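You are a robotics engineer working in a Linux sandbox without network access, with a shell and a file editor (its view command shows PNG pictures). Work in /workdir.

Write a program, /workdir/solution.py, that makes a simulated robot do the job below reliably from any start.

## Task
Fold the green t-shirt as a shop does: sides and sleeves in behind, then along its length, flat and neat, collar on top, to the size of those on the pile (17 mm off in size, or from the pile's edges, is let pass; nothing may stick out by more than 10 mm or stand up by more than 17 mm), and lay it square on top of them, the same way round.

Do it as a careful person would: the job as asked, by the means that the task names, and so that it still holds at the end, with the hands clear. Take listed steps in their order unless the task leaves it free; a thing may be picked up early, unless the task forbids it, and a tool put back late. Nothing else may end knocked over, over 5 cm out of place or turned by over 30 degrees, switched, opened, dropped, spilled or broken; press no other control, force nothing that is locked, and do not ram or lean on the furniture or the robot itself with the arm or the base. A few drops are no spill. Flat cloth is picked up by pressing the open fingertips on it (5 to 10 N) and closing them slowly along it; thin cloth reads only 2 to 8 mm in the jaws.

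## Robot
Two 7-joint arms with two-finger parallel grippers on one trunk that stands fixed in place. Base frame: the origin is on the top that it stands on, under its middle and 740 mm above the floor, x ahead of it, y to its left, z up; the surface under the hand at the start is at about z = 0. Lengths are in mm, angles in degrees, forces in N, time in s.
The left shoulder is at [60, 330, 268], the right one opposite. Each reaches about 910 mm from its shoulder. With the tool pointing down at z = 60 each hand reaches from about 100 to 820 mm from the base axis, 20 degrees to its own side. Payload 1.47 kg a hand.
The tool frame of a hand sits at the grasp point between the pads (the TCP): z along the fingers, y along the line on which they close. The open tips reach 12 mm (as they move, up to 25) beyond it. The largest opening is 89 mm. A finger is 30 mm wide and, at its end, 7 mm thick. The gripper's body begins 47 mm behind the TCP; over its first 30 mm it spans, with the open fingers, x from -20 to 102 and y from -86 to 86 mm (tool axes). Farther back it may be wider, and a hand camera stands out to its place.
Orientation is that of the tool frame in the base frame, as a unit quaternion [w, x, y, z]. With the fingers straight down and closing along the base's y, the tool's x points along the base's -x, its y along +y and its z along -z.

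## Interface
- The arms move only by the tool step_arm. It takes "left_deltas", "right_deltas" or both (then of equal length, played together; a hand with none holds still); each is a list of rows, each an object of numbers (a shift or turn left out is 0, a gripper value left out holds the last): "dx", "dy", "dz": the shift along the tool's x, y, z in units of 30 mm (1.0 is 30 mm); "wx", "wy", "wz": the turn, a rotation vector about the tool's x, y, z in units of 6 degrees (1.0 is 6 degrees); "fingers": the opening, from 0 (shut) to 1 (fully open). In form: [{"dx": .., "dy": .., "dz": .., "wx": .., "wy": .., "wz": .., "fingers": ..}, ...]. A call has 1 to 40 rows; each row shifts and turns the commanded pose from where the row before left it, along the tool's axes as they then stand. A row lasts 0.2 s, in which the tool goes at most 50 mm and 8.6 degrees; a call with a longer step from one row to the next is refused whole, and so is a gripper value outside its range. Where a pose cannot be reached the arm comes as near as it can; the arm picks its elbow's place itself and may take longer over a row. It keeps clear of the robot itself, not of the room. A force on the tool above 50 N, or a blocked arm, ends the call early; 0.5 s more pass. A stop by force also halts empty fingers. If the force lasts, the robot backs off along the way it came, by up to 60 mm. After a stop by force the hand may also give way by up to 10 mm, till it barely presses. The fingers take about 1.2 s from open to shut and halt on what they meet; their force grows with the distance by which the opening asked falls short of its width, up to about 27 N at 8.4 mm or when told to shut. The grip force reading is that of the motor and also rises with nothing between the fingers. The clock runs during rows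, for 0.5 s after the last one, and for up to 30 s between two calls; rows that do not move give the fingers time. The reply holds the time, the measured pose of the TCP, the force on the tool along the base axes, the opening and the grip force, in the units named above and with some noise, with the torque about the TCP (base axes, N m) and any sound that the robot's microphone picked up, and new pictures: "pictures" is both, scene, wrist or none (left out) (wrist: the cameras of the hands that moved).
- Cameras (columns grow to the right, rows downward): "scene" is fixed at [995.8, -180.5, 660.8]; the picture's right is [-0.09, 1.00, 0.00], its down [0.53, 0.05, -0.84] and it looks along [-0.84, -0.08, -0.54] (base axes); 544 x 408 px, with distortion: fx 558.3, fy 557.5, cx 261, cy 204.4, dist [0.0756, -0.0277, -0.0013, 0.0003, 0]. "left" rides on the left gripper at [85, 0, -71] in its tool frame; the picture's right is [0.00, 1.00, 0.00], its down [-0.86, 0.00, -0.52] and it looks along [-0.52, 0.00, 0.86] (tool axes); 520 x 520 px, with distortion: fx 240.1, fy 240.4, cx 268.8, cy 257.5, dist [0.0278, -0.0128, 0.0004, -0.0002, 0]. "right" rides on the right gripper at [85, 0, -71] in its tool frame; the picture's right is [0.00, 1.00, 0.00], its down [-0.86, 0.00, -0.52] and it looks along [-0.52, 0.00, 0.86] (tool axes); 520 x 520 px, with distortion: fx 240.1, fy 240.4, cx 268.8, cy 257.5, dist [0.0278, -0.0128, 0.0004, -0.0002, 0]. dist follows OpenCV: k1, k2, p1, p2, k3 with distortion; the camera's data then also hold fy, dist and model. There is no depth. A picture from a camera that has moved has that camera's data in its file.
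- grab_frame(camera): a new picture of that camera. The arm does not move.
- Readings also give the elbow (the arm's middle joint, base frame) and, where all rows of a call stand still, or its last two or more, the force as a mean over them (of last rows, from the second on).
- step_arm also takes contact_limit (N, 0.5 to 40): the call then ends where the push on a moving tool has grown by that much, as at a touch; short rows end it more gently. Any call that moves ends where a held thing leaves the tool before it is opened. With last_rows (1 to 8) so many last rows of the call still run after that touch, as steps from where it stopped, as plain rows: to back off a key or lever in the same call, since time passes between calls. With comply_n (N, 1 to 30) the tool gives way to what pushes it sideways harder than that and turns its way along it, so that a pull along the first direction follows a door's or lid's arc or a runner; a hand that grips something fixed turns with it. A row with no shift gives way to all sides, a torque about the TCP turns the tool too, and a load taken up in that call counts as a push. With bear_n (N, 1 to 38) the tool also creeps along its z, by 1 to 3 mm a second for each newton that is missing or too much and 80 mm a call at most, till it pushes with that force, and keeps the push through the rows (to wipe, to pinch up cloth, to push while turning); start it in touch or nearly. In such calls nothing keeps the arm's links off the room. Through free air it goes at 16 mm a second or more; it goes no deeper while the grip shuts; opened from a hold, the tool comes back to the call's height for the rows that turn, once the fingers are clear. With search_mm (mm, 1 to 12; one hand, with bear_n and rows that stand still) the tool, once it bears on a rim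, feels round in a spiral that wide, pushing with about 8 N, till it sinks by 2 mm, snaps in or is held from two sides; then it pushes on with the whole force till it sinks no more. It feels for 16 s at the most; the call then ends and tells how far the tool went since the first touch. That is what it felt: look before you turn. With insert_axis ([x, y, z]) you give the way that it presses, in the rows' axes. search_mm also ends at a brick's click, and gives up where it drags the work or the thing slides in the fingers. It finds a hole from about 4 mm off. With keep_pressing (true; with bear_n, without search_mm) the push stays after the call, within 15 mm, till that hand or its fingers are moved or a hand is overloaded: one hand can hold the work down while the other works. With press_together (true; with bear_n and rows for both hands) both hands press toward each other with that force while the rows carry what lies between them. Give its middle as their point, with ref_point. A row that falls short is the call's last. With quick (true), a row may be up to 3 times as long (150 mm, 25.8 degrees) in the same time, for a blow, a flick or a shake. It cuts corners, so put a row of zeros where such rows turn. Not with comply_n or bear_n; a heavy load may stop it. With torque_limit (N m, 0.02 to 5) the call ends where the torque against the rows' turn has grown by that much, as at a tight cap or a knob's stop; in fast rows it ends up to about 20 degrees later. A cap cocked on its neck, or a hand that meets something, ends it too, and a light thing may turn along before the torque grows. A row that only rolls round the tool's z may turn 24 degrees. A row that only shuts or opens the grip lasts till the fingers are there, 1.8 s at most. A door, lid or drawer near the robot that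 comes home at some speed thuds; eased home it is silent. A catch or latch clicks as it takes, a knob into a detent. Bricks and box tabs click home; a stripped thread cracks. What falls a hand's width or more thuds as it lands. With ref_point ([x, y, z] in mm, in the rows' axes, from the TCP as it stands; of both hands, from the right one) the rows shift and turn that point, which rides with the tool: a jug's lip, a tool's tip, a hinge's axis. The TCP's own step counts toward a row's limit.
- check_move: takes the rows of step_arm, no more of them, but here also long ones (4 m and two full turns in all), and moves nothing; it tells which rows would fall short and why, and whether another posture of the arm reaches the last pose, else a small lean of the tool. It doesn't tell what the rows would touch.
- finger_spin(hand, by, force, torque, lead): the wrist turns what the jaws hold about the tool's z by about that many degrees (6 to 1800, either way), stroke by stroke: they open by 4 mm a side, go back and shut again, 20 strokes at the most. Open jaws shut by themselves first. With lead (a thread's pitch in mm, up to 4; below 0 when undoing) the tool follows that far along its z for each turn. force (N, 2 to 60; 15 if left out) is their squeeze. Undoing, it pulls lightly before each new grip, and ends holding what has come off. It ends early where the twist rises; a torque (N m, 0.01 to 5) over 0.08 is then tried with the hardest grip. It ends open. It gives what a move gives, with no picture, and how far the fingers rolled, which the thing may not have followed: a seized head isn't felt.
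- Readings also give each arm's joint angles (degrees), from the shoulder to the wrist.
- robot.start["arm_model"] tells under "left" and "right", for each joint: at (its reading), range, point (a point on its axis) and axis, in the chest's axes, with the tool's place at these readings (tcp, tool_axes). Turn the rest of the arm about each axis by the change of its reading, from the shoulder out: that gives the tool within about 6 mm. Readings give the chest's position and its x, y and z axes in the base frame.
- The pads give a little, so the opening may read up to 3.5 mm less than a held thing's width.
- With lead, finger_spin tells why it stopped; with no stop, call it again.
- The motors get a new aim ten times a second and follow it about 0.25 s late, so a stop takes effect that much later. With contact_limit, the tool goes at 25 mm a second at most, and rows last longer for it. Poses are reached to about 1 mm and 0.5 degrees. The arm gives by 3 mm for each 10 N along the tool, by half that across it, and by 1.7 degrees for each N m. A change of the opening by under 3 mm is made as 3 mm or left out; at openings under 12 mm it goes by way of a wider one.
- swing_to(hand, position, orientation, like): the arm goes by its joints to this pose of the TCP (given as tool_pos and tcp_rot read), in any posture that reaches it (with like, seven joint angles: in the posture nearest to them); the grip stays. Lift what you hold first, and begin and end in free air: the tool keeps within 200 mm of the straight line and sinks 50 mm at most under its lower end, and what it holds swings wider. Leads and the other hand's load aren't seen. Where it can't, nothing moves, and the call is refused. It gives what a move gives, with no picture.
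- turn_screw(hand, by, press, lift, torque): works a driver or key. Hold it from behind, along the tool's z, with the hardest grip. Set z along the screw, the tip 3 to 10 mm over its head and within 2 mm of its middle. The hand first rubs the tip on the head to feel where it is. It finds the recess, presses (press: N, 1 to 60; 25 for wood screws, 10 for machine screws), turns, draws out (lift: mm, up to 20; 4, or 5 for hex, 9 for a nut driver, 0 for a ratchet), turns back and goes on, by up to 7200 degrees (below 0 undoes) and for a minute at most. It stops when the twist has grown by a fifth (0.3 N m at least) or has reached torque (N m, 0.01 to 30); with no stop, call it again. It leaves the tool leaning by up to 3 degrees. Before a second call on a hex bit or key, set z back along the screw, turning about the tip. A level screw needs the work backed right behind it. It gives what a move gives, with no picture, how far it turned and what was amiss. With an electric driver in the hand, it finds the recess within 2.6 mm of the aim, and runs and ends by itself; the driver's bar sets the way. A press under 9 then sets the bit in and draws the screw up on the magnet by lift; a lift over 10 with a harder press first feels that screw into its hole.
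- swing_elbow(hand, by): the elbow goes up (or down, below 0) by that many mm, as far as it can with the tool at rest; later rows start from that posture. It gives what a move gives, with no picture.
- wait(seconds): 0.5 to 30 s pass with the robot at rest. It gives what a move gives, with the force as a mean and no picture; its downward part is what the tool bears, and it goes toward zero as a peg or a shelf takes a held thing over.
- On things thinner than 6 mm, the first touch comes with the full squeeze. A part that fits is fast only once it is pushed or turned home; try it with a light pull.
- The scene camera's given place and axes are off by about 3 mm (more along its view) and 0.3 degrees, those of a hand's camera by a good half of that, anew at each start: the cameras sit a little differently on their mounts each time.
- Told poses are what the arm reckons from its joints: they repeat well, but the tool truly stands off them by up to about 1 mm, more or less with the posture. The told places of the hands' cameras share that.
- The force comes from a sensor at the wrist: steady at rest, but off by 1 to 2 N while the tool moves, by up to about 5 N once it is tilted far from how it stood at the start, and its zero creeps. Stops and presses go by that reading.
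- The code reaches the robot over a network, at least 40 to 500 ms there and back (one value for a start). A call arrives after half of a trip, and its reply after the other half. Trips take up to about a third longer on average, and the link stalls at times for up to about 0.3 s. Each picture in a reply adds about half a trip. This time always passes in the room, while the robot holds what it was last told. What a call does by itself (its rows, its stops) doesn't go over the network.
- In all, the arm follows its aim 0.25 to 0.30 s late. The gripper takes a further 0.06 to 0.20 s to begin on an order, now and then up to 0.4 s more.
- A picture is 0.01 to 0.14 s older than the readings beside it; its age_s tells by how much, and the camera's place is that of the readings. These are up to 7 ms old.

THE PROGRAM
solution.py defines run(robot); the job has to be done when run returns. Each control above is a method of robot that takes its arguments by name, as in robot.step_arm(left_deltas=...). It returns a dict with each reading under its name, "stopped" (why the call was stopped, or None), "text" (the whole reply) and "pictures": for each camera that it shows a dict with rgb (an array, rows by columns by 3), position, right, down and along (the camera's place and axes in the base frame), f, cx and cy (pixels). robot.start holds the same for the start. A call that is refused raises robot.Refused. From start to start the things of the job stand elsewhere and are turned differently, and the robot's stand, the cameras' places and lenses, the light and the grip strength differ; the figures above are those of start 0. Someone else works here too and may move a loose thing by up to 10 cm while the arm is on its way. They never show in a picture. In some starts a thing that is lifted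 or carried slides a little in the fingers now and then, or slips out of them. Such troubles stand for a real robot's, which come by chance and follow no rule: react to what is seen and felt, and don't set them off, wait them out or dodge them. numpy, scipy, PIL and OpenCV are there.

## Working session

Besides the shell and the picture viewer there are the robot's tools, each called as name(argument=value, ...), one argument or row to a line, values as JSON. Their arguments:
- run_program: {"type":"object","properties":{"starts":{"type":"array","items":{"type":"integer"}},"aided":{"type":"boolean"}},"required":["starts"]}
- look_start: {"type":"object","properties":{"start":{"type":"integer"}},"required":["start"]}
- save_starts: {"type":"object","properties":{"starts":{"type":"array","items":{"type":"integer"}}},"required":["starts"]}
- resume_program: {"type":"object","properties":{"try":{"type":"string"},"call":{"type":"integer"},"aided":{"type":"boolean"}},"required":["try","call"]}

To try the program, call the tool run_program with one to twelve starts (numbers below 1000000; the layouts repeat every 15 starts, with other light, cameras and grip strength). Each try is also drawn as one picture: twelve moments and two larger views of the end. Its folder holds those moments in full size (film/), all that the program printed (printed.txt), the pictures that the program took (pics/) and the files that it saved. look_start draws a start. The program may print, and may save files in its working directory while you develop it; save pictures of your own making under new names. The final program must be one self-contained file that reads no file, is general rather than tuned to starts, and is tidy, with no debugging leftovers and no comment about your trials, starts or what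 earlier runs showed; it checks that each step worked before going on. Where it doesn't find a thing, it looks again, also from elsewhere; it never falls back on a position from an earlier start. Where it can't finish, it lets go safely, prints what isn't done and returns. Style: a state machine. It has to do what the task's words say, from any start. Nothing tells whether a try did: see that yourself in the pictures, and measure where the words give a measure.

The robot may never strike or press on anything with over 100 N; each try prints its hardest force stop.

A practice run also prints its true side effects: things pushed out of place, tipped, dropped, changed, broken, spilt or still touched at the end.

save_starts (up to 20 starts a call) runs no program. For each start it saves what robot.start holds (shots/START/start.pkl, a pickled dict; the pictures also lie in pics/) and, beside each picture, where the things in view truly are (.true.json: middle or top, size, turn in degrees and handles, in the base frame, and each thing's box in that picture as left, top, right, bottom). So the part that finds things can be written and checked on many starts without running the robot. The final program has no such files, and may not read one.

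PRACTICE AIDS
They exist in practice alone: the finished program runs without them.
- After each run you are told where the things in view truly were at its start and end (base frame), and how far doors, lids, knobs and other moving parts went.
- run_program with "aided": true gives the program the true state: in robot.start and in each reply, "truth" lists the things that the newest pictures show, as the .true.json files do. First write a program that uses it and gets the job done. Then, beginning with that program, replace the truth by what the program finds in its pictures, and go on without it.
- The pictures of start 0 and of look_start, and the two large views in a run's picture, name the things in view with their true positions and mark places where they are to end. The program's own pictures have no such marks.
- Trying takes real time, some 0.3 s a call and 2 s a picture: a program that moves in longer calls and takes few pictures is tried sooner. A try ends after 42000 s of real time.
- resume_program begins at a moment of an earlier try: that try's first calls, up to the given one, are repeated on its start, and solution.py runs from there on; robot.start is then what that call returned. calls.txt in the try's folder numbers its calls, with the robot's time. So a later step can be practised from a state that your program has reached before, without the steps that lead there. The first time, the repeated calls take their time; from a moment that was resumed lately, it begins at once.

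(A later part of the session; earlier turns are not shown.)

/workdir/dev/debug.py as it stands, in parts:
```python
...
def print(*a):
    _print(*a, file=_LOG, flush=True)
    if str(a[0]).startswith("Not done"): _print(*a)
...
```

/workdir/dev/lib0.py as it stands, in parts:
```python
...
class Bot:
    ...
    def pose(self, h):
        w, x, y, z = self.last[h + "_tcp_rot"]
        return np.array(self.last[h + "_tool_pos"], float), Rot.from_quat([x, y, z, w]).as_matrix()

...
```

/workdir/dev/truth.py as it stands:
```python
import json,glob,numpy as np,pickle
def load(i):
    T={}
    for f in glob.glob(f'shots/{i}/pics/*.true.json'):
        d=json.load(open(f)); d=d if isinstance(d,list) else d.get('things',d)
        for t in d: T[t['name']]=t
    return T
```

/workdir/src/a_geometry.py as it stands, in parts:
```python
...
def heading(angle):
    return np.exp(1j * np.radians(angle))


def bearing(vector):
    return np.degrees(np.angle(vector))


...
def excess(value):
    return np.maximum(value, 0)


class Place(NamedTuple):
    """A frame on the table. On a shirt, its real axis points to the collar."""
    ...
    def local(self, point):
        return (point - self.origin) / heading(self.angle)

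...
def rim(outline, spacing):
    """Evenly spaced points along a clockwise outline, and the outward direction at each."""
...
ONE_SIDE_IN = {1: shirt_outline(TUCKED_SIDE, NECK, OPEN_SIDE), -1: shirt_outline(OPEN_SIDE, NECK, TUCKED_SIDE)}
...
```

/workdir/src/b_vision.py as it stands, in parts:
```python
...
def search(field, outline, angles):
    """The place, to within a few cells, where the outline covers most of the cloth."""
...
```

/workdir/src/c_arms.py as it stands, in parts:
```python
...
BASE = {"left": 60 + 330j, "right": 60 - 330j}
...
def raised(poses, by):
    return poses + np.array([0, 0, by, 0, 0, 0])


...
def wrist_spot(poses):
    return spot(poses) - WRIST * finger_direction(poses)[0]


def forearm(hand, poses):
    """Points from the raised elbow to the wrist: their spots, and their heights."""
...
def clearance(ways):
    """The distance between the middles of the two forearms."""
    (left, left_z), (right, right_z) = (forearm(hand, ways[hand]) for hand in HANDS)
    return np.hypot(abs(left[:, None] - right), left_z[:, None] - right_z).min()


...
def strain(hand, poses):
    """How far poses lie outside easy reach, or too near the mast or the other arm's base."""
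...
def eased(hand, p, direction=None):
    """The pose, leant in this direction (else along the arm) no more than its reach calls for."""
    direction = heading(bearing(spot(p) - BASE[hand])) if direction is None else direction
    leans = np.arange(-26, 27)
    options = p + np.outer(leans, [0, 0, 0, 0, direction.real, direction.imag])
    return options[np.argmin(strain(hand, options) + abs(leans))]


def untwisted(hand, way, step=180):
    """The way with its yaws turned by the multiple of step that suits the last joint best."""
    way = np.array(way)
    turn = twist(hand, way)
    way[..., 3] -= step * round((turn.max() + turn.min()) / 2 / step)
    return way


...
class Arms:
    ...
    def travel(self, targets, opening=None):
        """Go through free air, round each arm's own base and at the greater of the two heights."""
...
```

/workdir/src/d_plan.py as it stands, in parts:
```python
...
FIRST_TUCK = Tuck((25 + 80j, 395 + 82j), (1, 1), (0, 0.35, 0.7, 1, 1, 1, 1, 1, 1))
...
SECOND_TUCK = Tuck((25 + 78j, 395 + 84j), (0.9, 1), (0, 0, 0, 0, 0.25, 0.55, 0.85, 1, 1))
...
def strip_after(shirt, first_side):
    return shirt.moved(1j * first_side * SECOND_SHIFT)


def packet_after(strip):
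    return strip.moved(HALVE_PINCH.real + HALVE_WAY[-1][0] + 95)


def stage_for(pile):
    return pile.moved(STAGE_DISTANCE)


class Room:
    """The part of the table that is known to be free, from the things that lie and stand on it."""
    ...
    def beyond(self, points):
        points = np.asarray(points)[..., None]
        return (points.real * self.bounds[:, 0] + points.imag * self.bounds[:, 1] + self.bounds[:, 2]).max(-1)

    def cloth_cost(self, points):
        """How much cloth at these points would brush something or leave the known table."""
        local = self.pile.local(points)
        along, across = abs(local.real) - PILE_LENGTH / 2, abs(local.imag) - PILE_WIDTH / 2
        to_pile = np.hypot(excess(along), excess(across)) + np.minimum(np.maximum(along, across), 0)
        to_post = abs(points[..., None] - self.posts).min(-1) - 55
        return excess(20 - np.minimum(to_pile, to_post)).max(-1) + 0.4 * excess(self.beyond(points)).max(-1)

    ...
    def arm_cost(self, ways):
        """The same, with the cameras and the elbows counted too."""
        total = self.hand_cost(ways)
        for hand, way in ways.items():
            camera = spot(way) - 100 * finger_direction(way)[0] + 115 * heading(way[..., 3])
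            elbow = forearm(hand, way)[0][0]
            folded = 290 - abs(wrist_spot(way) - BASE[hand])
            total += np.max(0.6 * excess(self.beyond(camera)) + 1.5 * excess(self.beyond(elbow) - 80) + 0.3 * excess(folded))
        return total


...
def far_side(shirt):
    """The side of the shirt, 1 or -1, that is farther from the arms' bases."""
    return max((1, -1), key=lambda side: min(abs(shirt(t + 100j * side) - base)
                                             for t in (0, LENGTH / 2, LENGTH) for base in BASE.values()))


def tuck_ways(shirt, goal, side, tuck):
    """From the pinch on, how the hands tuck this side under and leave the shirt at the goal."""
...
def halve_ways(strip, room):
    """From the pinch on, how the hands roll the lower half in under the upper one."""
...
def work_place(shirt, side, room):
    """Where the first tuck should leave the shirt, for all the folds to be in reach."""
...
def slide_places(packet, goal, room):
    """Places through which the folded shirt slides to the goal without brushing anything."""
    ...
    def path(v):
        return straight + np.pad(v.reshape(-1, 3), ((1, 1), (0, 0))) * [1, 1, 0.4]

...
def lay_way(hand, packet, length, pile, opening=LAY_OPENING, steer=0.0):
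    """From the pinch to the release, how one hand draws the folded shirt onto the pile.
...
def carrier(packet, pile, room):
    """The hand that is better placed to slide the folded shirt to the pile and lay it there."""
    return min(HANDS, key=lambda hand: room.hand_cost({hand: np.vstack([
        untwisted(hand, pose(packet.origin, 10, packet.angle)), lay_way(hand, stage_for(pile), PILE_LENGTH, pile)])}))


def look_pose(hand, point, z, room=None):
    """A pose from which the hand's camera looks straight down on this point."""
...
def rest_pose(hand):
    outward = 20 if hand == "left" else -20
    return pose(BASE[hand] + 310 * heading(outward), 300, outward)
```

```bash
cd /workdir && cat tmp/ptest.py; cat dev/dry.py | head -60; cat dev/mkdry.sh; ls shots | tr '\n' ' '
```

```text
import sys,time,os; sys.path.insert(0,'dev')
from truth import *
exec(''.join(open(f'src/{f}.py').read() for f in 'a_geometry b_vision c_arms d_plan'.split()))
ims=[]
def draw(im,pts,col,closed=True): cv2.polylines(im,[np.int32(np.column_stack([(900-np.imag(pts))/5,(850-np.real(pts))/5]))],closed,col,1,cv2.LINE_AA)
def ap(ways):
    left, right = (wrist_spot(ways[hand]) for hand in HANDS)
    return np.maximum(Place(BASE["right"], bearing(right - BASE["right"])).local(left).imag,-Place(BASE["left"], bearing(left - BASE["left"])).local(right).imag).min()
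for i in range(15):
    T=load(i); g=T['green t-shirt']; c=np.array(g['own_corners']); hem=complex(*((c[0]+c[1])[:2]/2)); sh=Place(hem,bearing(complex(*g['neck'][:2])-hem))
    b=T.get('folded blue t-shirt') or dict(centre=[65,541],yaw=-67); pile=Place(complex(*b['centre'][:2]),wrap(b['yaw']+90))
    t=time.time(); room=Room(sh,pile); side=far_side(sh); w=work_place(sh,side,room)
    st=strip_after(w,side); F=tuck_ways(sh,w,side,FIRST_TUCK),tuck_ways(w,st,-side,SECOND_TUCK),halve_ways(st,room)
    pk=packet_after(st); S=slide_places(pk,stage_for(pile),room)
    hc={h:room.hand_cost({h:np.vstack([untwisted(h,pose(pk.origin,10,w.angle)),lay_way(h,stage_for(pile),229,pile)])}) for h in HANDS}; H=min(hc,key=hc.get)
    print(i,np.round(w.origin),np.round(sh.local(w(223))-223),round(w.angle-sh.angle),[round(room.hand_cost(f)) for f in F],[round(max(strain(h,x).max() for h,x in f.items())) for f in F],round(room.cloth_cost(w(rim(ONE_SIDE_IN[side],20)[0]))),'wr',[round(min(abs(wrist_spot(x)-BASE[h]).min() for h,x in f.items())) for f in F],[(h[0],round(abs(twist(h,x)).max()),round(wrap(x[0,3])),round(np.hypot(*x[0,4:]))) for h,x in F[2].items()],'ap',round(clearance(F[2])),'el',round(max(room.beyond(forearm(h,x)[0][0]).max() for h,x in F[2].items())),'X',round(max(max(wrist_spot(x).real.max(),(spot(x)-100*finger_direction(x)[0]+115*heading(x[:,3])).real.max()) for x in F[2].values())),H,round(hc[H]),f'{time.time()-t:.1f}s')
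    im=np.full((190,360,3),255,np.uint8)
    if hem.real<150 and sh.angle<0: draw(im,np.array([900-380j,-100+620j]),(0,0,0)); draw(im,np.array([400-870j,-200-270j]),(0,0,0))
    else: draw(im,np.array([638+900j,638-900j]),(0,0,0))
    draw(im,sh(OPEN),(180,220,180)); draw(im,w(ONE_SIDE_IN[side]),(0,160,0)); draw(im,pile(PILE),(255,0,0))
    for a,b in zip(S,S[1:]):
        for k in (0,.5): draw(im,Place(a.origin*(1-k)+b.origin*k,a.angle*(1-k)+b.angle*k)(PACKET),(0,170,255))
    draw(im,S[-1](PACKET),(0,0,255))
    for p in room.posts: draw(im,p+60*heading(np.arange(0,360,30)),(0,0,0))
    for h,x in F[2].items(): draw(im,wrist_spot(x),(255,0,255) if h=='left' else (128,128,0),False)
    for h,x in F[2].items(): draw(im,spot(x)-100*finger_direction(x)[0]+115*heading(x[:,3]),(0,0,0),False)
    cv2.putText(im,str(i),(3,15),0,.5,(0,0,0)); ims.append(im)
ims.append(ims[0]*0)
cv2.imwrite('tmp/a.png',np.vstack([np.hstack(ims[k:k+4]) for k in range(0,16,4)]))

_frame = frame
def frame(p):
    p = np.array(p); p[2] = max(p[2], 25 if p[1] < 370 else 60)
    return _frame(p)
def pinch(b, ps, opening=34, top=4, force=7):
    b.go({h: [p + dz(top + 50), p + dz(top + 4)] for h, p in ps.items()}, gap=opening)
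    b.log("pinch")
def green_rect(pic, c, u, z, tag):
    return v3(c), u, 229, 189
def loc(b, tag, o, u):
    b.log(tag)
_go = Bot.go
def go(self, ways, **kw):
    kw.pop("bear_n", 0); kw.pop("pictures", 0)
    return _go(self, {h: [np.array([p[0], p[1], max(p[2], 25 if p[1] < 370 else 60), *p[3:]]) for p in w] for h, w in ways.items()}, **kw)
Bot.go = go
Bot.fingers = lambda *a, **k: None
def green_rect(pic, c, u, z, tag):
    global PTS
    PTS = np.array([v3(c) - 105 * u + 85 * np.cross(UP, u)])
    return v3(c), u, 229, 189
cat dev/dry.py >> solution.py; sed -i 's/b.last\["pictures"\]\[[hH]\]/None/' solution.py
0 1 10 103 109 11 118 12 124 13 133 139 14 148 15 154 16 163 169 17 178 18 184 19 199 2 221 226 227 229 230 231 232 233 234 235 236 238 239 240 241 242 243 244 248 249 250 251 252 253 254 256 263 266 28 3 34 4 43 49 5 58 6 64 7 73 79 8 88 9 94 
```

```bash
cd /workdir && python3 -c "
import cv2,numpy as np
d='runs/055_start274/'
ims=[cv2.imread(d+f) for f in ('seq_04_open.png','seq_05_half.png','seq_06_strip.png','seq_07_strip.png')]
a=np.hstack(ims)
b=np.hstack([cv2.resize(cv2.imread(d+'pics/'+f),(400,400)) for f in ('037_left.png','038_right.png','053_left.png')])
cv2.imwrite('tmp/a.png',np.vstack([a,b]))"
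```

```text
(no output)
```

View /workdir/tmp/a.png

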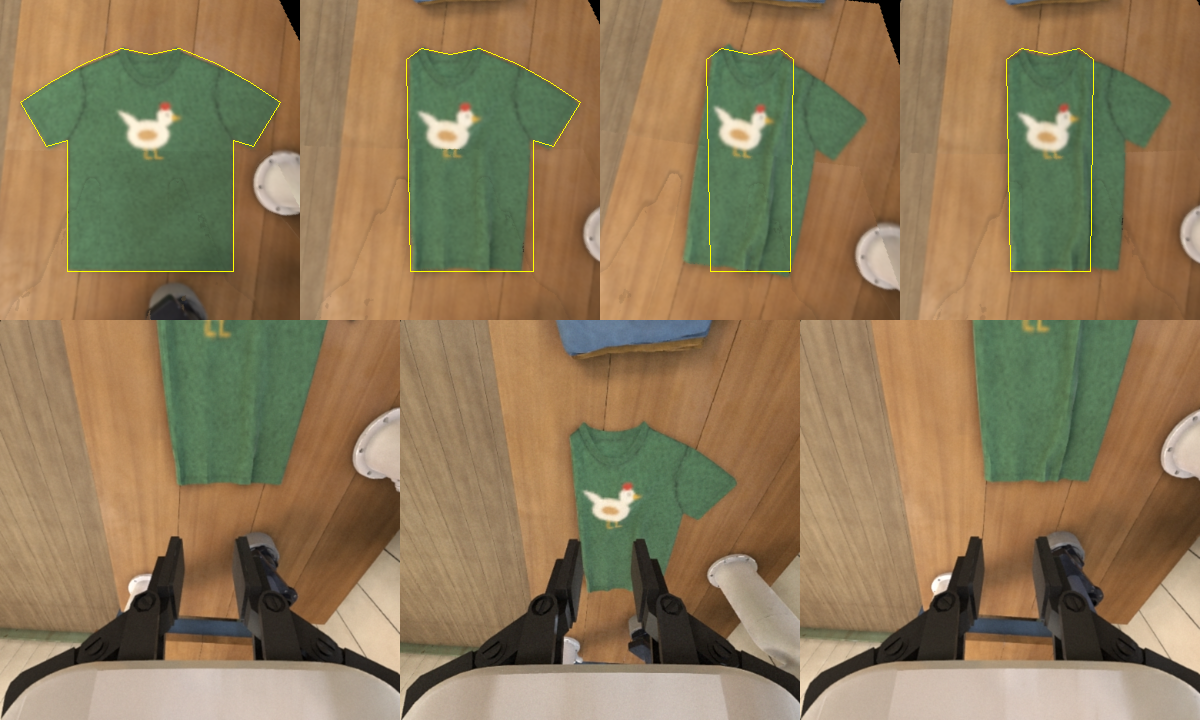

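```bash
cd /workdir && grep -H "FIT half" runs/049_*/log.txt runs/05[0-5]_*/log.txt | sed -E 's/runs\/([0-9]+)_start([0-9]+).*ok [^ ]+ ([0-9.\/]+).*own (\([^)]*\))(\([^)]*\)).*/\1 \2 \3 \4 \5/' | awk '{printf "%s L%d %s %s %s | ", $2,$2%15,$3,$4,$5; if (NR%3==0) print ""}'
cat > tmp/wall.py <<'E'
import sys,re,glob; sys.path.insert(0,'dev')
exec(''.join(open(f'src/{f}.py').read() for f in 'a_geometry b_vision c_arms d_plan'.split()))
def P(l): m=re.search(r'\((-?\d+),(-?\d+)\)@(-?[\d.]+)',l); return Place(complex(int(m[1]),int(m[2])),float(m[3]))
def wd(x): e=forearm('right',np.atleast_2d(x))[0][0]; return ((e.real+e.imag+470)/1.414)
seen=set()
for f in sorted(glob.glob('runs/05[25]_*/log.txt')+glob.glob('runs/046_*/log.txt')):
    L=open(f).read().split('\n'); n=int(re.search(r'start(\d+)',f)[1])
    if (n%15 not in (0,3,4,12)) != (len(sys.argv)>1): continue
    if len(sys.argv)>1 and n%15 in seen: continue
    try: sh=P([l for l in L if 'FIT open ok' in l][1]); pile=P([l for l in L if 'FIT pile ok' in l][-1])
    except IndexError: continue
    seen.add(n%15)
    room=Room(sh,pile); side=far_side(sh); w=work_place(sh,side,room); st=strip_after(w,side)
    F=tuck_ways(sh,w,side,FIRST_TUCK),tuck_ways(w,st,-side,SECOND_TUCK),halve_ways(st,room); H=F[2]
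    pk=packet_after(st); h=carrier(pk,pile,room); lp=look_pose(h,pk.origin,13,room)
    S=slide_places(pk,stage_for(pile),room); sw=untwisted(h,[pose(p.origin,12,p.angle) for p in S]); sw=np.array([eased(h,p,heading(p[3])) for p in sw])
    lw=lay_way(h,stage_for(pile),229,pile)
    act=[P(l) for l in L if 'FIT strip ok' in l]
    print(n,n%15,np.round(sh.local(w(223))-223),round(w.angle-sh.angle),'act',act and np.round(st.local(act[0](89))-89),'str',[round(max(strain(h,x).max() for h,x in f.items())) for f in F],'cl',round(room.cloth_cost(w(rim(ONE_SIDE_IN[side],20)[0]))),'lean',[round(np.hypot(*x[0,4:])) for x in H.values()],'ap',round(clearance(H)),'halve',wd(H['right']).round().astype(int),round(wd(raised(H['right'][-1],55))[0]),'bey',round(max(room.beyond(forearm(k,x)[0][0]).max() for k,x in H.items())),'look',round(wd(lp)[0]),round(wd(look_pose(h,stage_for(pile).origin,13,room))[0]),'slide',round(wd(raised(sw[0],90))[0]),round(wd(sw).min()),'lay',round(wd(raised(lw[0],130))[0]),round(wd(lw).min()))
E
python3 tmp/wall.py
```

```text
199 L4 0.99/0.00 (6,7) (2,-167) | 226 L1 0.99/0.01 (3,161) (8,-6) | 229 L4 0.99/0.00 (6,10) (2,-165) | 
231 L6 0.99/0.00 (3,168) (7,-5) | 233 L8 0.99/0.01 (3,163) (11,-7) | 234 L9 1.00/0.00 (1,163) (6,-6) | 
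235 L10 0.98/0.01 (1,162) (5,-2) | 238 L13 0.98/0.01 (4,162) (10,0) | 239 L14 0.99/0.00 (2,163) (8,-4) | 
241 L1 0.99/0.00 (1,165) (8,-5) | 244 L4 0.99/0.00 (3,7) (2,-167) | 256 L1 0.99/0.01 (2,159) (10,-3) | 
240 L0 1.00/0.00 (3,8) (2,-168) | 241 L1 0.99/0.00 (1,164) (7,-6) | 242 L2 0.98/0.01 (2,161) (7,-2) | 
243 L3 1.00/0.00 (4,9) (3,-166) | 244 L4 0.99/0.00 (3,6) (2,-167) | 248 L8 0.98/0.01 (3,164) (9,1) | 
249 L9 0.99/0.01 (2,162) (8,-6) | 250 L10 0.99/0.01 (1,165) (7,-6) | 252 L12 1.00/0.00 (3,11) (1,-169) | 
253 L13 0.98/0.01 (2,164) (8,-0) | 254 L14 0.99/0.01 (1,163) (6,-6) | 263 L8 0.99/0.00 (2,164) (7,-6) | 
240 L0 1.00/0.00 (3,8) (2,-166) | 241 L1 0.99/0.00 (1,161) (6,-5) | 241 L1 0.97/0.02 (7,162) (7,-2) | 
242 L2 0.99/0.01 (3,165) (8,-3) | 243 L3 0.99/0.00 (5,7) (2,-160) | 244 L4 0.99/0.00 (2,6) (1,-167) | 
248 L8 0.95/0.05 (2,165) (9,10) | 249 L9 0.99/0.01 (3,161) (8,-7) | 250 L10 0.99/0.01 (1,168) (5,-3) | 
252 L12 1.00/0.00 (3,8) (1,-166) | 253 L13 0.99/0.01 (2,164) (6,-7) | 254 L14 0.99/0.00 (2,163) (8,-7) | 
263 L8 1.00/0.00 (2,165) (7,-7) | 270 L0 0.99/0.00 (4,7) (2,-165) | 271 L1 0.98/0.01 (3,162) (10,0) | 
272 L2 0.99/0.00 (3,166) (5,-3) | 273 L3 0.99/0.00 (4,9) (1,-163) | 274 L4 0.86/0.12 (9,7) (1,-140) | 
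275 L5 0.99/0.01 (2,164) (7,-4) | 276 L6 0.99/0.00 (2,157) (9,-4) | 277 L7 0.98/0.02 (1,163) (4,4) | 
278 L8 0.99/0.00 (3,169) (6,-4) | 279 L9 0.99/0.00 (2,163) (8,-8) | 280 L10 0.95/0.02 (5,163) (12,-5) | 
281 L11 0.99/0.00 (1,165) (5,-13) | 210 0 (44+44j) 0 act (-1-2j) str [0, 0, 0] cl 0 lean [22, 0] ap 225 halve [170 123  82 124  35  87 126] 58 bey 84 look 75 141 slide 117 144 lay 166 157
213 3 (62+68j) 0 act (-2-2j) str [0, 0, 0] cl 0 lean [22, 0] ap 225 halve [189 146  98 130  63 128 164] 104 bey 80 look 100 136 slide 147 145 lay 167 155
214 4 (97+53j) -1 act (3-3j) str [11, 0, 0] cl 0 lean [22, 0] ap 225 halve [177 133  93 132  47  97 134] 68 bey 83 look 80 170 slide 127 165 lay 207 195
222 12 (18+154j) -1 act (1-1j) str [0, 0, 0] cl 0 lean [22, 0] ap 225 halve [197 146  72  98  48 149 187] 126 bey 80 look 112 142 slide 224 127 lay 151 142
240 0 (45+45j) 0 act (-3-4j) str [0, 0, 0] cl 0 lean [22, 0] ap 225 halve [170 123  81 123  35  88 127] 59 bey 84 look 75 141 slide 117 144 lay 166 156
243 3 (67+70j) 0 act (-8+3j) str [0, 0, 0] cl 0 lean [22, 0] ap 225 halve [189 146  98 130  62 127 163] 103 bey 80 look 99 136 slide 146 144 lay 167 155
244 4 (91+57j) -1 act (3-5j) str [11, 0, 0] cl 0 lean [22, 0] ap 225 halve [179 135  92 131  48 102 139] 74 bey 82 look 87 170 slide 130 165 lay 206 195
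252 12 (19+154j) -2 act (56-104j) str [0, 0, 0] cl 0 lean [22, 0] ap 225 halve [198 147  73  99  49 149 188] 126 bey 80 look 113 141 slide 224 131 lay 151 141
270 0 (44+44j) 0 act (3-7j) str [0, 0, 0] cl 0 lean [22, 0] ap 225 halve [170 123  81 123  35  88 127] 59 bey 84 look 71 141 slide 118 144 lay 166 156
273 3 (65+69j) 0 act (-2-2j) str [0, 0, 0] cl 0 lean [22, 0] ap 225 halve [189 146  98 131  62 127 163] 103 bey 80 look 101 136 slide 146 149 lay 167 155
274 4 (90+56j) -2 act [] str [14, 0, 0] cl 0 lean [22, 0] ap 225 halve [176 132  89 128  45 100 138] 72 bey 82 look 84 170 slide 127 165 lay 205 194
```

```bash
cd /workdir && python3 tmp/wall.py B > tmp/wallB0.txt; cp -r src tmp/src_055; python3 - <<'E'
s=open('src/d_plan.py').read()
s=s.replace('''            elbow = forearm(hand, way)[0][0]
            folded = 290 - abs(wrist_spot(way) - BASE[hand])
            total += np.max(0.6 * excess(self.beyond(camera)) + 1.5 * excess(self.beyond(elbow) - 80) + 0.3 * excess(folded))
''','''            elbow = forearm(hand, way)[0][0]
            folded = 290 - abs(wrist_spot(way) - BASE[hand])
            total += np.max(0.6 * excess(self.beyond(camera)) + 3 * excess(self.beyond(elbow) - 55) + 0.3 * excess(folded))
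''')
open('src/d_plan.py','w').write(s)
E
python3 tmp/wall.py | cut -c1-200; cut -c1-80 tmp/wallB0.txt > tmp/x0; python3 tmp/wall.py B > tmp/wallB1.txt; sed -E 's/halve.*(bey [-0-9]+).*/\1/; s/act \([^)]*\)//' tmp/wallB0.txt >tmp/x0;  sed -E 's/halve.*(bey [-0-9]+).*/\1/; s/act \([^)]*\)//' tmp/wallB1.txt >tmp/x1; paste tmp/x0 tmp/x1
```

```text
210 0 (43+71j) 0 act (-1-28j) str [0, 0, 0] cl 0 lean [22, 0] ap 225 halve [190 147 104 140  62 118 153] 91 bey 55 look 98 141 slide 143 144 lay 166 157
213 3 (65+91j) 0 act (-5-25j) str [0, 0, 0] cl 0 lean [22, 0] ap 225 halve [207 167 120 148  88 151 183] 128 bey 54 look 123 136 slide 169 144 lay 167 155
214 4 (100+80j) 0 act (1-27j) str [6, 0, 0] cl 0 lean [22, 0] ap 225 halve [197 157 117 152  75 125 158] 96 bey 55 look 105 170 slide 152 166 lay 207 195
222 12 (69+77j) 0 act (-50+79j) str [0, 0, 0] cl 0 lean [22, 0] ap 225 halve [198 157 108 138  75 140 174] 117 bey 55 look 112 142 slide 158 135 lay 151 142
240 0 (57+67j) 0 act (-15-25j) str [0, 0, 0] cl 0 lean [22, 0] ap 225 halve [189 147 106 143  63 114 149] 85 bey 55 look 95 141 slide 142 144 lay 166 156
243 3 (59+95j) 0 act -22j str [0, 0, 0] cl 0 lean [22, 0] ap 225 halve [206 166 117 144  86 153 185] 130 bey 55 look 122 136 slide 168 143 lay 167 155
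244 4 (103+78j) 0 act (-8-23j) str [5, 0, 0] cl 0 lean [22, 0] ap 225 halve [197 157 117 152  75 124 157] 95 bey 55 look 105 170 slide 152 167 lay 206 195
252 12 (66+78j) 0 act (6-26j) str [0, 0, 0] cl 0 lean [22, 0] ap 225 halve [199 157 109 138  76 142 175] 118 bey 55 look 112 141 slide 159 132 lay 151 141
270 0 (55+67j) 0 act (-8-29j) str [0, 0, 0] cl 0 lean [22, 0] ap 225 halve [190 148 106 143  63 114 149] 86 bey 55 look 95 141 slide 142 144 lay 166 156
273 3 (51+95j) 0 act (11-29j) str [0, 0, 0] cl 0 lean [22, 0] ap 225 halve [206 166 116 143  87 154 186] 132 bey 55 look 123 136 slide 169 143 lay 167 155
274 4 (100+78j) 0 act [] str [8, 0, 0] cl 0 lean [22, 0] ap 225 halve [195 155 114 150  72 122 155] 93 bey 55 look 103 170 slide 150 164 lay 205 194
211 1 (-10-92j) 0  str [0, 0, 0] cl 0 lean [19, 16] ap 201 bey -14	211 1 (-10-92j) 0  str [0, 0, 0] cl 0 lean [19, 16] ap 201 bey -14
212 2 (37-32j) 1  str [0, 1, 0] cl 0 lean [22, 0] ap 179 bey 40	212 2 (37-32j) 1  str [0, 1, 0] cl 0 lean [22, 0] ap 179 bey 40
218 8 (-7-84j) -4  str [0, 0, 23] cl 10 lean [19, 16] ap 103 bey -52	218 8 (-7-84j) -4  str [0, 0, 23] cl 10 lean [19, 16] ap 103 bey -52
219 9 (-13-130j) 3  str [0, 0, 0] cl 0 lean [19, 16] ap 145 bey -29	219 9 (-13-130j) 3  str [0, 0, 0] cl 0 lean [19, 16] ap 145 bey -29
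220 10 (-41-79j) 10  str [0, 0, 0] cl 0 lean [19, 16] ap 155 bey -9	220 10 (-41-79j) 10  str [0, 0, 0] cl 0 lean [19, 16] ap 155 bey -9
223 13 (43-103j) -1  str [0, 1, 0] cl 0 lean [22, 0] ap 150 bey 69	223 13 (33-109j) -2  str [0, 7, 0] cl 0 lean [22, 0] ap 150 bey 55
224 14 (-22-98j) 4  str [0, 0, 0] cl 0 lean [19, 16] ap 150 bey -23	224 14 (-22-98j) 4  str [0, 0, 0] cl 0 lean [19, 16] ap 150 bey -23
275 5 (-37-79j) 10  str [0, 0, 0] cl 0 lean [19, 16] ap 160 bey 1	275 5 (-37-79j) 10  str [0, 0, 0] cl 0 lean [19, 16] ap 160 bey 1
276 6 (-31-107j) 6  str [0, 4, 0] cl 0 lean [19, 16] ap 150 bey 7	276 6 (-31-107j) 6  str [0, 4, 0] cl 0 lean [19, 16] ap 150 bey 7
277 7 (-11-91j) 1  str [0, 0, 0] cl 0 lean [19, 16] ap 201 bey 57	277 7 (-13-93j) 1  str [0, 0, 0] cl 0 lean [19, 16] ap 200 bey 55
281 11 (-30-92j) -1  str [0, 0, 0] cl 0 lean [19, 16] ap 190 bey 13	281 11 (-30-92j) -1  str [0, 0, 0] cl 0 lean [19, 16] ap 190 bey 13
```

```bash
cd /workdir && sed -i 's/3 \* excess(self.beyond(elbow) - 55)/1.5 * excess(self.beyond(elbow) - 42)/' src/d_plan.py; python3 tmp/wall.py | tail -7 | cut -c1-200;  python3 tmp/wall.py B | sed -E 's/halve.*(bey [-0-9]+).*/\1/; s/act \([^)]*\)//' >tmp/x1; paste tmp/x0 tmp/x1; python3 tmp/ptest.py | cut -c1-200
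```

```text
240 0 (61+77j) 0 act (-19-36j) str [0, 0, 0] cl 0 lean [22, 0] ap 225 halve [198 158 117 152  75 126 159] 97 bey 42 look 106 141 slide 153 144 lay 166 156
243 3 (75+103j) 0 act (-16-30j) str [0, 0, 0] cl 0 lean [22, 0] ap 225 halve [214 176 130 157  99 160 190] 137 bey 42 look 132 136 slide 178 143 lay 167 155
244 4 (106+88j) 0 act (-12-34j) str [5, 0, 0] cl 0 lean [22, 0] ap 225 halve [205 167 128 161  87 136 167] 108 bey 43 look 118 170 slide 163 165 lay 206 195
252 12 (75+88j) 0 act (-3-35j) str [0, 0, 0] cl 0 lean [22, 0] ap 225 halve [207 168 121 149  88 150 182] 127 bey 42 look 123 141 slide 169 135 lay 151 141
270 0 (65+74j) 0 act (-18-37j) str [0, 0, 0] cl 0 lean [22, 0] ap 225 halve [198 158 118 154  76 124 157] 95 bey 42 look 108 141 slide 152 144 lay 166 156
273 3 (67+104j) 0 act (-4-37j) str [0, 0, 0] cl 0 lean [22, 0] ap 225 halve [215 177 130 156 100 162 192] 139 bey 42 look 134 136 slide 179 143 lay 167 155
274 4 (108+87j) 0 act [] str [8, 0, 0] cl 0 lean [22, 0] ap 225 halve [204 165 126 160  85 132 164] 104 bey 42 look 114 170 slide 160 164 lay 205 194
211 1 (-10-92j) 0  str [0, 0, 0] cl 0 lean [19, 16] ap 201 bey -14	211 1 (-10-92j) 0  str [0, 0, 0] cl 0 lean [19, 16] ap 201 bey -14
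212 2 (37-32j) 1  str [0, 1, 0] cl 0 lean [22, 0] ap 179 bey 40	212 2 (37-32j) 1  str [1, 0, 0] cl 0 lean [22, 0] ap 179 bey 40
218 8 (-7-84j) -4  str [0, 0, 23] cl 10 lean [19, 16] ap 103 bey -52	218 8 (-7-84j) -4  str [0, 0, 23] cl 10 lean [19, 16] ap 103 bey -52
219 9 (-13-130j) 3  str [0, 0, 0] cl 0 lean [19, 16] ap 145 bey -29	219 9 (-13-130j) 3  str [0, 0, 0] cl 0 lean [19, 16] ap 145 bey -29
220 10 (-41-79j) 10  str [0, 0, 0] cl 0 lean [19, 16] ap 155 bey -9	220 10 (-41-79j) 10  str [0, 0, 0] cl 0 lean [19, 16] ap 155 bey -9
223 13 (43-103j) -1  str [0, 1, 0] cl 0 lean [22, 0] ap 150 bey 69	223 13 (33-120j) -3  str [0, 1, 0] cl 0 lean [22, 0] ap 150 bey 42
224 14 (-22-98j) 4  str [0, 0, 0] cl 0 lean [19, 16] ap 150 bey -23	224 14 (-22-98j) 4  str [0, 0, 0] cl 0 lean [19, 16] ap 150 bey -23
275 5 (-37-79j) 10  str [0, 0, 0] cl 0 lean [19, 16] ap 160 bey 1	275 5 (-37-79j) 10  str [0, 0, 0] cl 0 lean [19, 16] ap 160 bey 1
276 6 (-31-107j) 6  str [0, 4, 0] cl 0 lean [19, 16] ap 150 bey 7	276 6 (-31-107j) 6  str [0, 4, 0] cl 0 lean [19, 16] ap 150 bey 7
277 7 (-11-91j) 1  str [0, 0, 0] cl 0 lean [19, 16] ap 201 bey 57	277 7 (-1-75j) 2  str [0, 0, 0] cl 0 lean [22, 0] ap 150 bey 21
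281 11 (-30-92j) -1  str [0, 0, 0] cl 0 lean [19, 16] ap 190 bey 13	281 11 (-30-92j) -1  str [0, 0, 0] cl 0 lean [19, 16] ap 190 bey 13
0 (213-7j) (62+75j) 0 [2, 2, 3] [0, 0, 0] 0 wr [334, 357, 299] [('l', 90, 52, 22), ('r', 42, 52, 0)] ap 225 el 42 X 627 right 1 0.6s
1 (313-194j) (-11-92j) 0 [3, 3, 6] [0, 0, 0] 0 wr [228, 250, 251] [('r', 146, 170, 19), ('l', 150, 170, 16)] ap 201 el -13 X 538 left 1 0.7s
2 (235-155j) (33-31j) 1 [3, 3, 2] [1, 1, 0] 0 wr [224, 249, 290] [('r', 64, -21, 22), ('l', 47, -21, 0)] ap 179 el 40 X 574 left 1 0.6s
3 (237+33j) (73+102j) 0 [2, 2, 16] [0, 0, 0] 0 wr [306, 354, 336] [('l', 83, 47, 22), ('r', 34, 47, 0)] ap 225 el 42 X 647 right 2 0.7s
4 (227-3j) (105+90j) 0 [7, 2, 9] [6, 0, 0] 0 wr [307, 366, 309] [('l', 88, 51, 22), ('r', 41, 51, 0)] ap 225 el 42 X 641 right 1 0.6s
5 (429-185j) (-42-73j) 10 [3, 3, 7] [0, 0, 0] 0 wr [230, 251, 307] [('l', 151, -168, 19), ('r', 150, -168, 16)] ap 164 el 6 X 574 left 1 0.8s
6 (398-189j) (-31-106j) 7 [3, 5, 15] [0, 3, 0] 0 wr [225, 248, 295] [('l', 154, -173, 19), ('r', 140, -173, 16)] ap 150 el 6 X 553 left 1 0.6s
7 (304-184j) (-2-73j) 2 [3, 3, 18] [0, 0, 0] 0 wr [222, 250, 300] [('r', 145, 171, 22), ('l', 156, 171, 0)] ap 150 el 24 X 538 left 1 0.6s
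8 (387-438j) (6-92j) -6 [3, 3, 48] [0, 0, 5] 15 wr [228, 263, 475] [('r', 28, -5, 19), ('l', 67, -5, 16)] ap 109 el -43 X 643 left 2 0.7s
9 (490-108j) (-14-128j) 2 [3, 3, 32] [0, 1, 0] 0 wr [226, 250, 393] [('l', 156, -163, 19), ('r', 153, -163, 16)] ap 143 el -29 X 625 left 1 0.5s
10 (448-160j) (-40-82j) 10 [3, 3, 12] [0, 0, 0] 0 wr [228, 251, 336] [('l', 153, -167, 19), ('r', 150, -167, 16)] ap 154 el -11 X 591 left 2 0.7s
11 (334-196j) (-23-93j) 0 [3, 3, 6] [0, 0, 0] 0 wr [232, 259, 251] [('r', 150, 174, 19), ('l', 142, 174, 16)] ap 189 el 18 X 534 left 1 0.5s
12 (226+26j) (77+87j) 0 [2, 2, 7] [0, 0, 0] 0 wr [300, 350, 324] [('l', 84, 48, 22), ('r', 35, 48, 0)] ap 225 el 42 X 636 right 2 0.7s
13 (309-194j) (29-120j) -3 [3, 3, 34] [0, 1, 0] 0 wr [229, 249, 323] [('r', 145, 168, 22), ('l', 158, 168, 0)] ap 150 el 42 X 556 left 1 0.6s
14 (470-132j) (-21-100j) 3 [3, 3, 22] [0, 1, 0] 0 wr [226, 250, 367] [('l', 155, -165, 19), ('r', 151, -165, 16)] ap 147 el -24 X 609 left 1 0.5s
```

View /workdir/tmp/a.png

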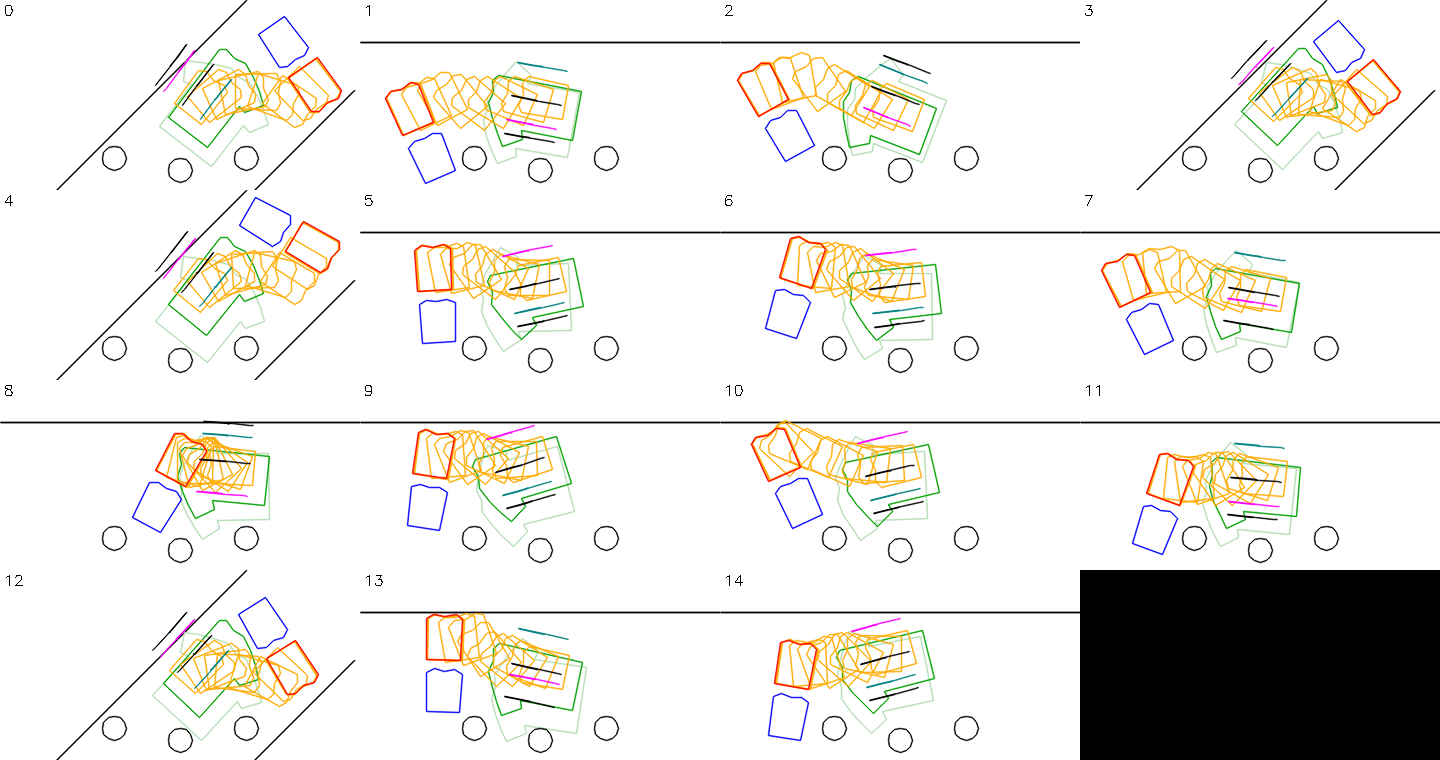

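```bash
cd /workdir && sed -i 's/self.beyond(elbow) - 42)/self.beyond(elbow) - 45)/' src/d_plan.py; cat > tmp/wall2.py <<'E'
import sys,re,glob; sys.path.insert(0,'dev')
exec(''.join(open(f'src/{f}.py').read() for f in 'a_geometry b_vision c_arms d_plan'.split()))
def P(l): m=re.search(r'\((-?\d+),(-?\d+)\)@(-?[\d.]+)',l); return Place(complex(int(m[1]),int(m[2])),float(m[3]))
def wd(x): e=forearm('right',np.atleast_2d(x))[0][0]; return ((e.real+e.imag+470)/1.414)
def back(x): x=np.atleast_2d(x); e=forearm('right',x)[0][0]; return -((e-BASE['right'])/heading(bearing(wrist_spot(x)-BASE['right']))).real
class A(Arms):
    def __init__(s): pass
    def pose(s,h): return s.p
    def go(s,ways,**k): s.w=ways['right']
    def lift_elbows(s,h): pass
def trav(a,b):
    x=A(); x.p=a; x.travel({'right':b}); return x.w
rng=np.random.default_rng(0)
for f in sorted(glob.glob('runs/052_*/log.txt')):
    L=open(f).read().split('\n'); n=int(re.search(r'start(\d+)',f)[1])
    if (n%15 not in (0,3,4,12)): continue
    sh=P([l for l in L if 'FIT open ok' in l][1]); pile=P([l for l in L if 'FIT pile ok' in l][-1])
    room=Room(sh,pile); side=far_side(sh); w=work_place(sh,side,room); st=strip_after(w,side); pk=packet_after(st); h='right'; R=[]
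    for k in range(40):
        j=lambda: complex(*rng.normal(0,12,2))
        al=lambda s,a: eased(h,untwisted(h,pose(s(385+1j*a*side),280,s.angle)))
        a=look_pose(h,pile.origin+j(),36,room); b=look_pose(h,pk.origin+j(),13,room); c=look_pose(h,stage_for(pile).origin+j(),13,room)
        s0=raised(eased(h,untwisted(h,pose(pk.origin,12,pk.angle))),90); s1=raised(eased(h,untwisted(h,pose(stage_for(pile).origin,12,pile.angle))),50)
        l0=raised(lay_way(h,stage_for(pile),229,pile)[0],130)
        W=[trav(a,al(sh,30)),al(sh,-20),trav(rest_pose(h),a),trav(a,b),trav(b,s0),trav(s1,c),trav(c,l0)]
        R.append([[wd(x).min() for x in W],[-back(x).max() for x in W]])
    print(n%15,np.min(R,0).round().astype(int).tolist())
E
python3 tmp/wall2.py; python3 tmp/ptest.py | cut -c1-200 | sed -n '1p;8p;14p'
```

```text
0 [[111, 83, 98, 68, 70, 133, 135], [-35, -73, -102, -73, -71, -25, -10]]
3 [[92, 60, 95, 97, 99, 121, 122], [-57, -98, -104, -47, -45, -121, -102]]
4 [[88, 58, 98, 85, 86, 150, 155], [-60, -100, -99, -60, -58, 82, 93]]
12 [[95, 61, 95, 85, 87, 106, 109], [-53, -95, -107, -57, -55, -138, -122]]
0 (210-7j) (60+74j) 0 [2, 2, 3] [0, 0, 0] 0 wr [334, 355, 297] [('l', 90, 52, 22), ('r', 42, 52, 0)] ap 225 el 45 X 624 right 1 0.5s
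7 (306-185j) (-3-74j) 2 [3, 3, 18] [0, 0, 0] 0 wr [222, 250, 301] [('r', 146, 171, 22), ('l', 155, 171, 0)] ap 149 el 23 X 538 left 1 0.8s
13 (308-193j) (31-118j) -3 [3, 3, 33] [0, 0, 0] 0 wr [229, 250, 320] [('r', 145, 168, 22), ('l', 158, 168, 0)] ap 150 el 45 X 554 left 1 0.8s
```

```bash
cd /workdir && grep -H -E "HIGH|OVER (laid|drawn|patted|end)" runs/055_*/log.txt | sed -E 's/runs\/055_start([0-9]+)\/log.txt: /\1/' | cut -c1-80; python3 tmp/hm.py end 055
```

```text
271 OVER laid [-10 -10 -10 -10] [10  8  4  0]
271 OVER drawn [-8 -8 -8 -8] [8 6 2 0]
271 OVER patted [-6 -8 -8 -8] [10  8  2  0]
271 OVER end [-4 -4 -6 -6] [-2 -2 -2 -2]
271 HIGH 30.0 (-30,-40) true 32.0
272 OVER laid [ 2  2  0 -4] [-12 -14 -18 -18]
272 OVER drawn [ 2  2 -2 -6] [ -8 -12 -16 -16]
272 OVER patted [ 0  0 -2 -8] [ -4  -6  -8 -10]
272 OVER end [ 2  2  0 -4] [ -8  -8 -14 -16]
272 HIGH 36.0 (-23,56) true 32.0
272 OVER patted [ 2  2  0 -4] [ -8 -10 -14 -16]
272 OVER end [ 0  0 -2 -6] [ -4  -6  -8 -10]
272 HIGH 33.0 (-34,-42) true 31.0
273 OVER laid [  0   0  -6 -10] [-4 -6 -6 -8]
273 OVER patted [ 2  2 -4 -8] [ -4  -4  -6 -10]
273 OVER end [ 2  2 -4 -8] [ -4  -4  -6 -10]
273 HIGH 30.0 (-36,74) true 28.0
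275 OVER laid [-14 -14 -16 -16] [16 10  4  2]
275 OVER drawn [ -2  -4  -6 -12] [ 6  2  0 -4]
275 OVER patted [ 4  2 -2 -6] [ 4  0 -2 -6]
275 OVER end [ 2  2 -2 -6] [ 4  0 -2 -6]
275 HIGH 30.0 (-17,53) true 27.0
276 OVER laid [-2 -2 -2 -6] [-2 -4 -6 -8]
276 OVER patted [ 2  2  0 -2] [ -6  -8  -8 -10]
276 OVER end [ 2  2  0 -2] [ -6  -6  -8 -10]
276 HIGH 39.0 (61,-40) true 26.0
276 OVER patted [ 2  2  0 -2] [ -6  -8  -8 -10]
276 OVER end [ 2  2  0 -2] [ -6  -8  -8 -10]
276 HIGH 37.5 (58,82) true 26.0
276 OVER patted [ 4  4  2 -2] [ -4  -6  -6 -10]
276 OVER end [ 2  4  2 -2] [ -4  -6  -6 -10]
276 HIGH 36.0 (-77,2) true 24.0
276 OVER patted [ 4  4  2 -2] [ -6  -8 -10 -12]
276 OVER end [ 4  4  2 -2] [ -6  -8 -10 -12]
276 HIGH 37.5 (11,-12) true 25.0
277 OVER laid [-6 -8 -8 -8] [12  6  0 -8]
277 OVER drawn [-2 -4 -6 -8] [ 8  2 -2 -8]
277 OVER patted [-4 -6 -6 -8] [ 8  8  2 -4]
277 OVER end [-4 -4 -6 -8] [ 0  0  0 -4]
277 HIGH 28.5 (71,-86) true 29.0
278 OVER laid [ 8  6  0 -4] [-10 -14 -22 -22]
278 OVER drawn [ 6  2  0 -4] [ -4  -8 -14 -18]
278 OVER patted [ 6  4  0 -2] [ -6 -10 -14 -20]
278 OVER end [-2 -2 -2 -2] [ -6 -10 -14 -20]
278 HIGH 34.5 (46,85) true 34.0
278 OVER patted [ 2  2  0 -2] [ -6 -10 -14 -20]
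278 OVER end [ 4  2  0 -2] [ -6 -10 -14 -20]
278 HIGH 28.5 (-19,75) true 30.0
279 OVER laid [-10 -12 -12 -12] [ 4  2 -2 -4]
279 OVER drawn [-4 -4 -4 -6] [ 0 -2 -6 -6]
279 OVER patted [-4 -4 -4 -6] [ 2  0 -4 -6]
279 OVER end [-4 -4 -4 -6] [ 2  0 -4 -6]
279 HIGH 37.5 (51,85) true 30.0
279 OVER patted [-2  0 -2 -4] [ 0  0 -6 -8]
279 OVER end [-2  0 -2 -4] [ 0 -2 -6 -8]
279 HIGH 37.5 (-38,61) true 29.0
279 OVER patted [-2 -2 -2 -4] [ 0 -2 -6 -8]
279 OVER end [ 0  0  0 -2] [ 0 -2 -6 -8]
279 HIGH 31.5 (7,4) true 29.0
280 OVER laid [-10 -12 -14 -14] [ 6  6  2 -4]
280 OVER drawn [ -6  -6  -8 -10] [ 2 -2 -4 -8]
280 OVER patted [ -8  -8 -10 -12] [ 4  2  0 -6]
280 OVER end [ -8  -8 -10 -12] [ 6  2  0 -6]
280 HIGH 27.0 (-71,-75) true 24.0
281 OVER laid [ 0 -2 -4 -6] [ 2  0  0 -2]
281 OVER patted [ 2  0 -2 -6] [ 2  0 -2 -4]
281 OVER end [ 2  0 -2 -6] [ 2 -2 -2 -4]
281 HIGH 33.0 (-77,-13) true 27.0
055_start271 end true top [32.0] pct [13. 21. 26. 32.]
055_start272 end true top [31.0] pct [15. 22. 28. 32.]
055_start273 end true top [28.0] pct [14. 20. 26. 30.]
055_start275 end true top [27.0] pct [15. 21. 27. 31.]
055_start276 end true top [25.0] pct [18. 26. 32. 43.]
055_start277 end true top [29.0] pct [13. 19. 24. 30.]
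055_start278 end true top [30.0] pct [15. 21. 26. 29.]
055_start279 end true top [29.0] pct [11. 21. 28. 37.]
055_start280 end true top [24.0] pct [15. 21. 25. 27.]
055_start281 end true top [27.0] pct [12. 18. 24. 50.]
```

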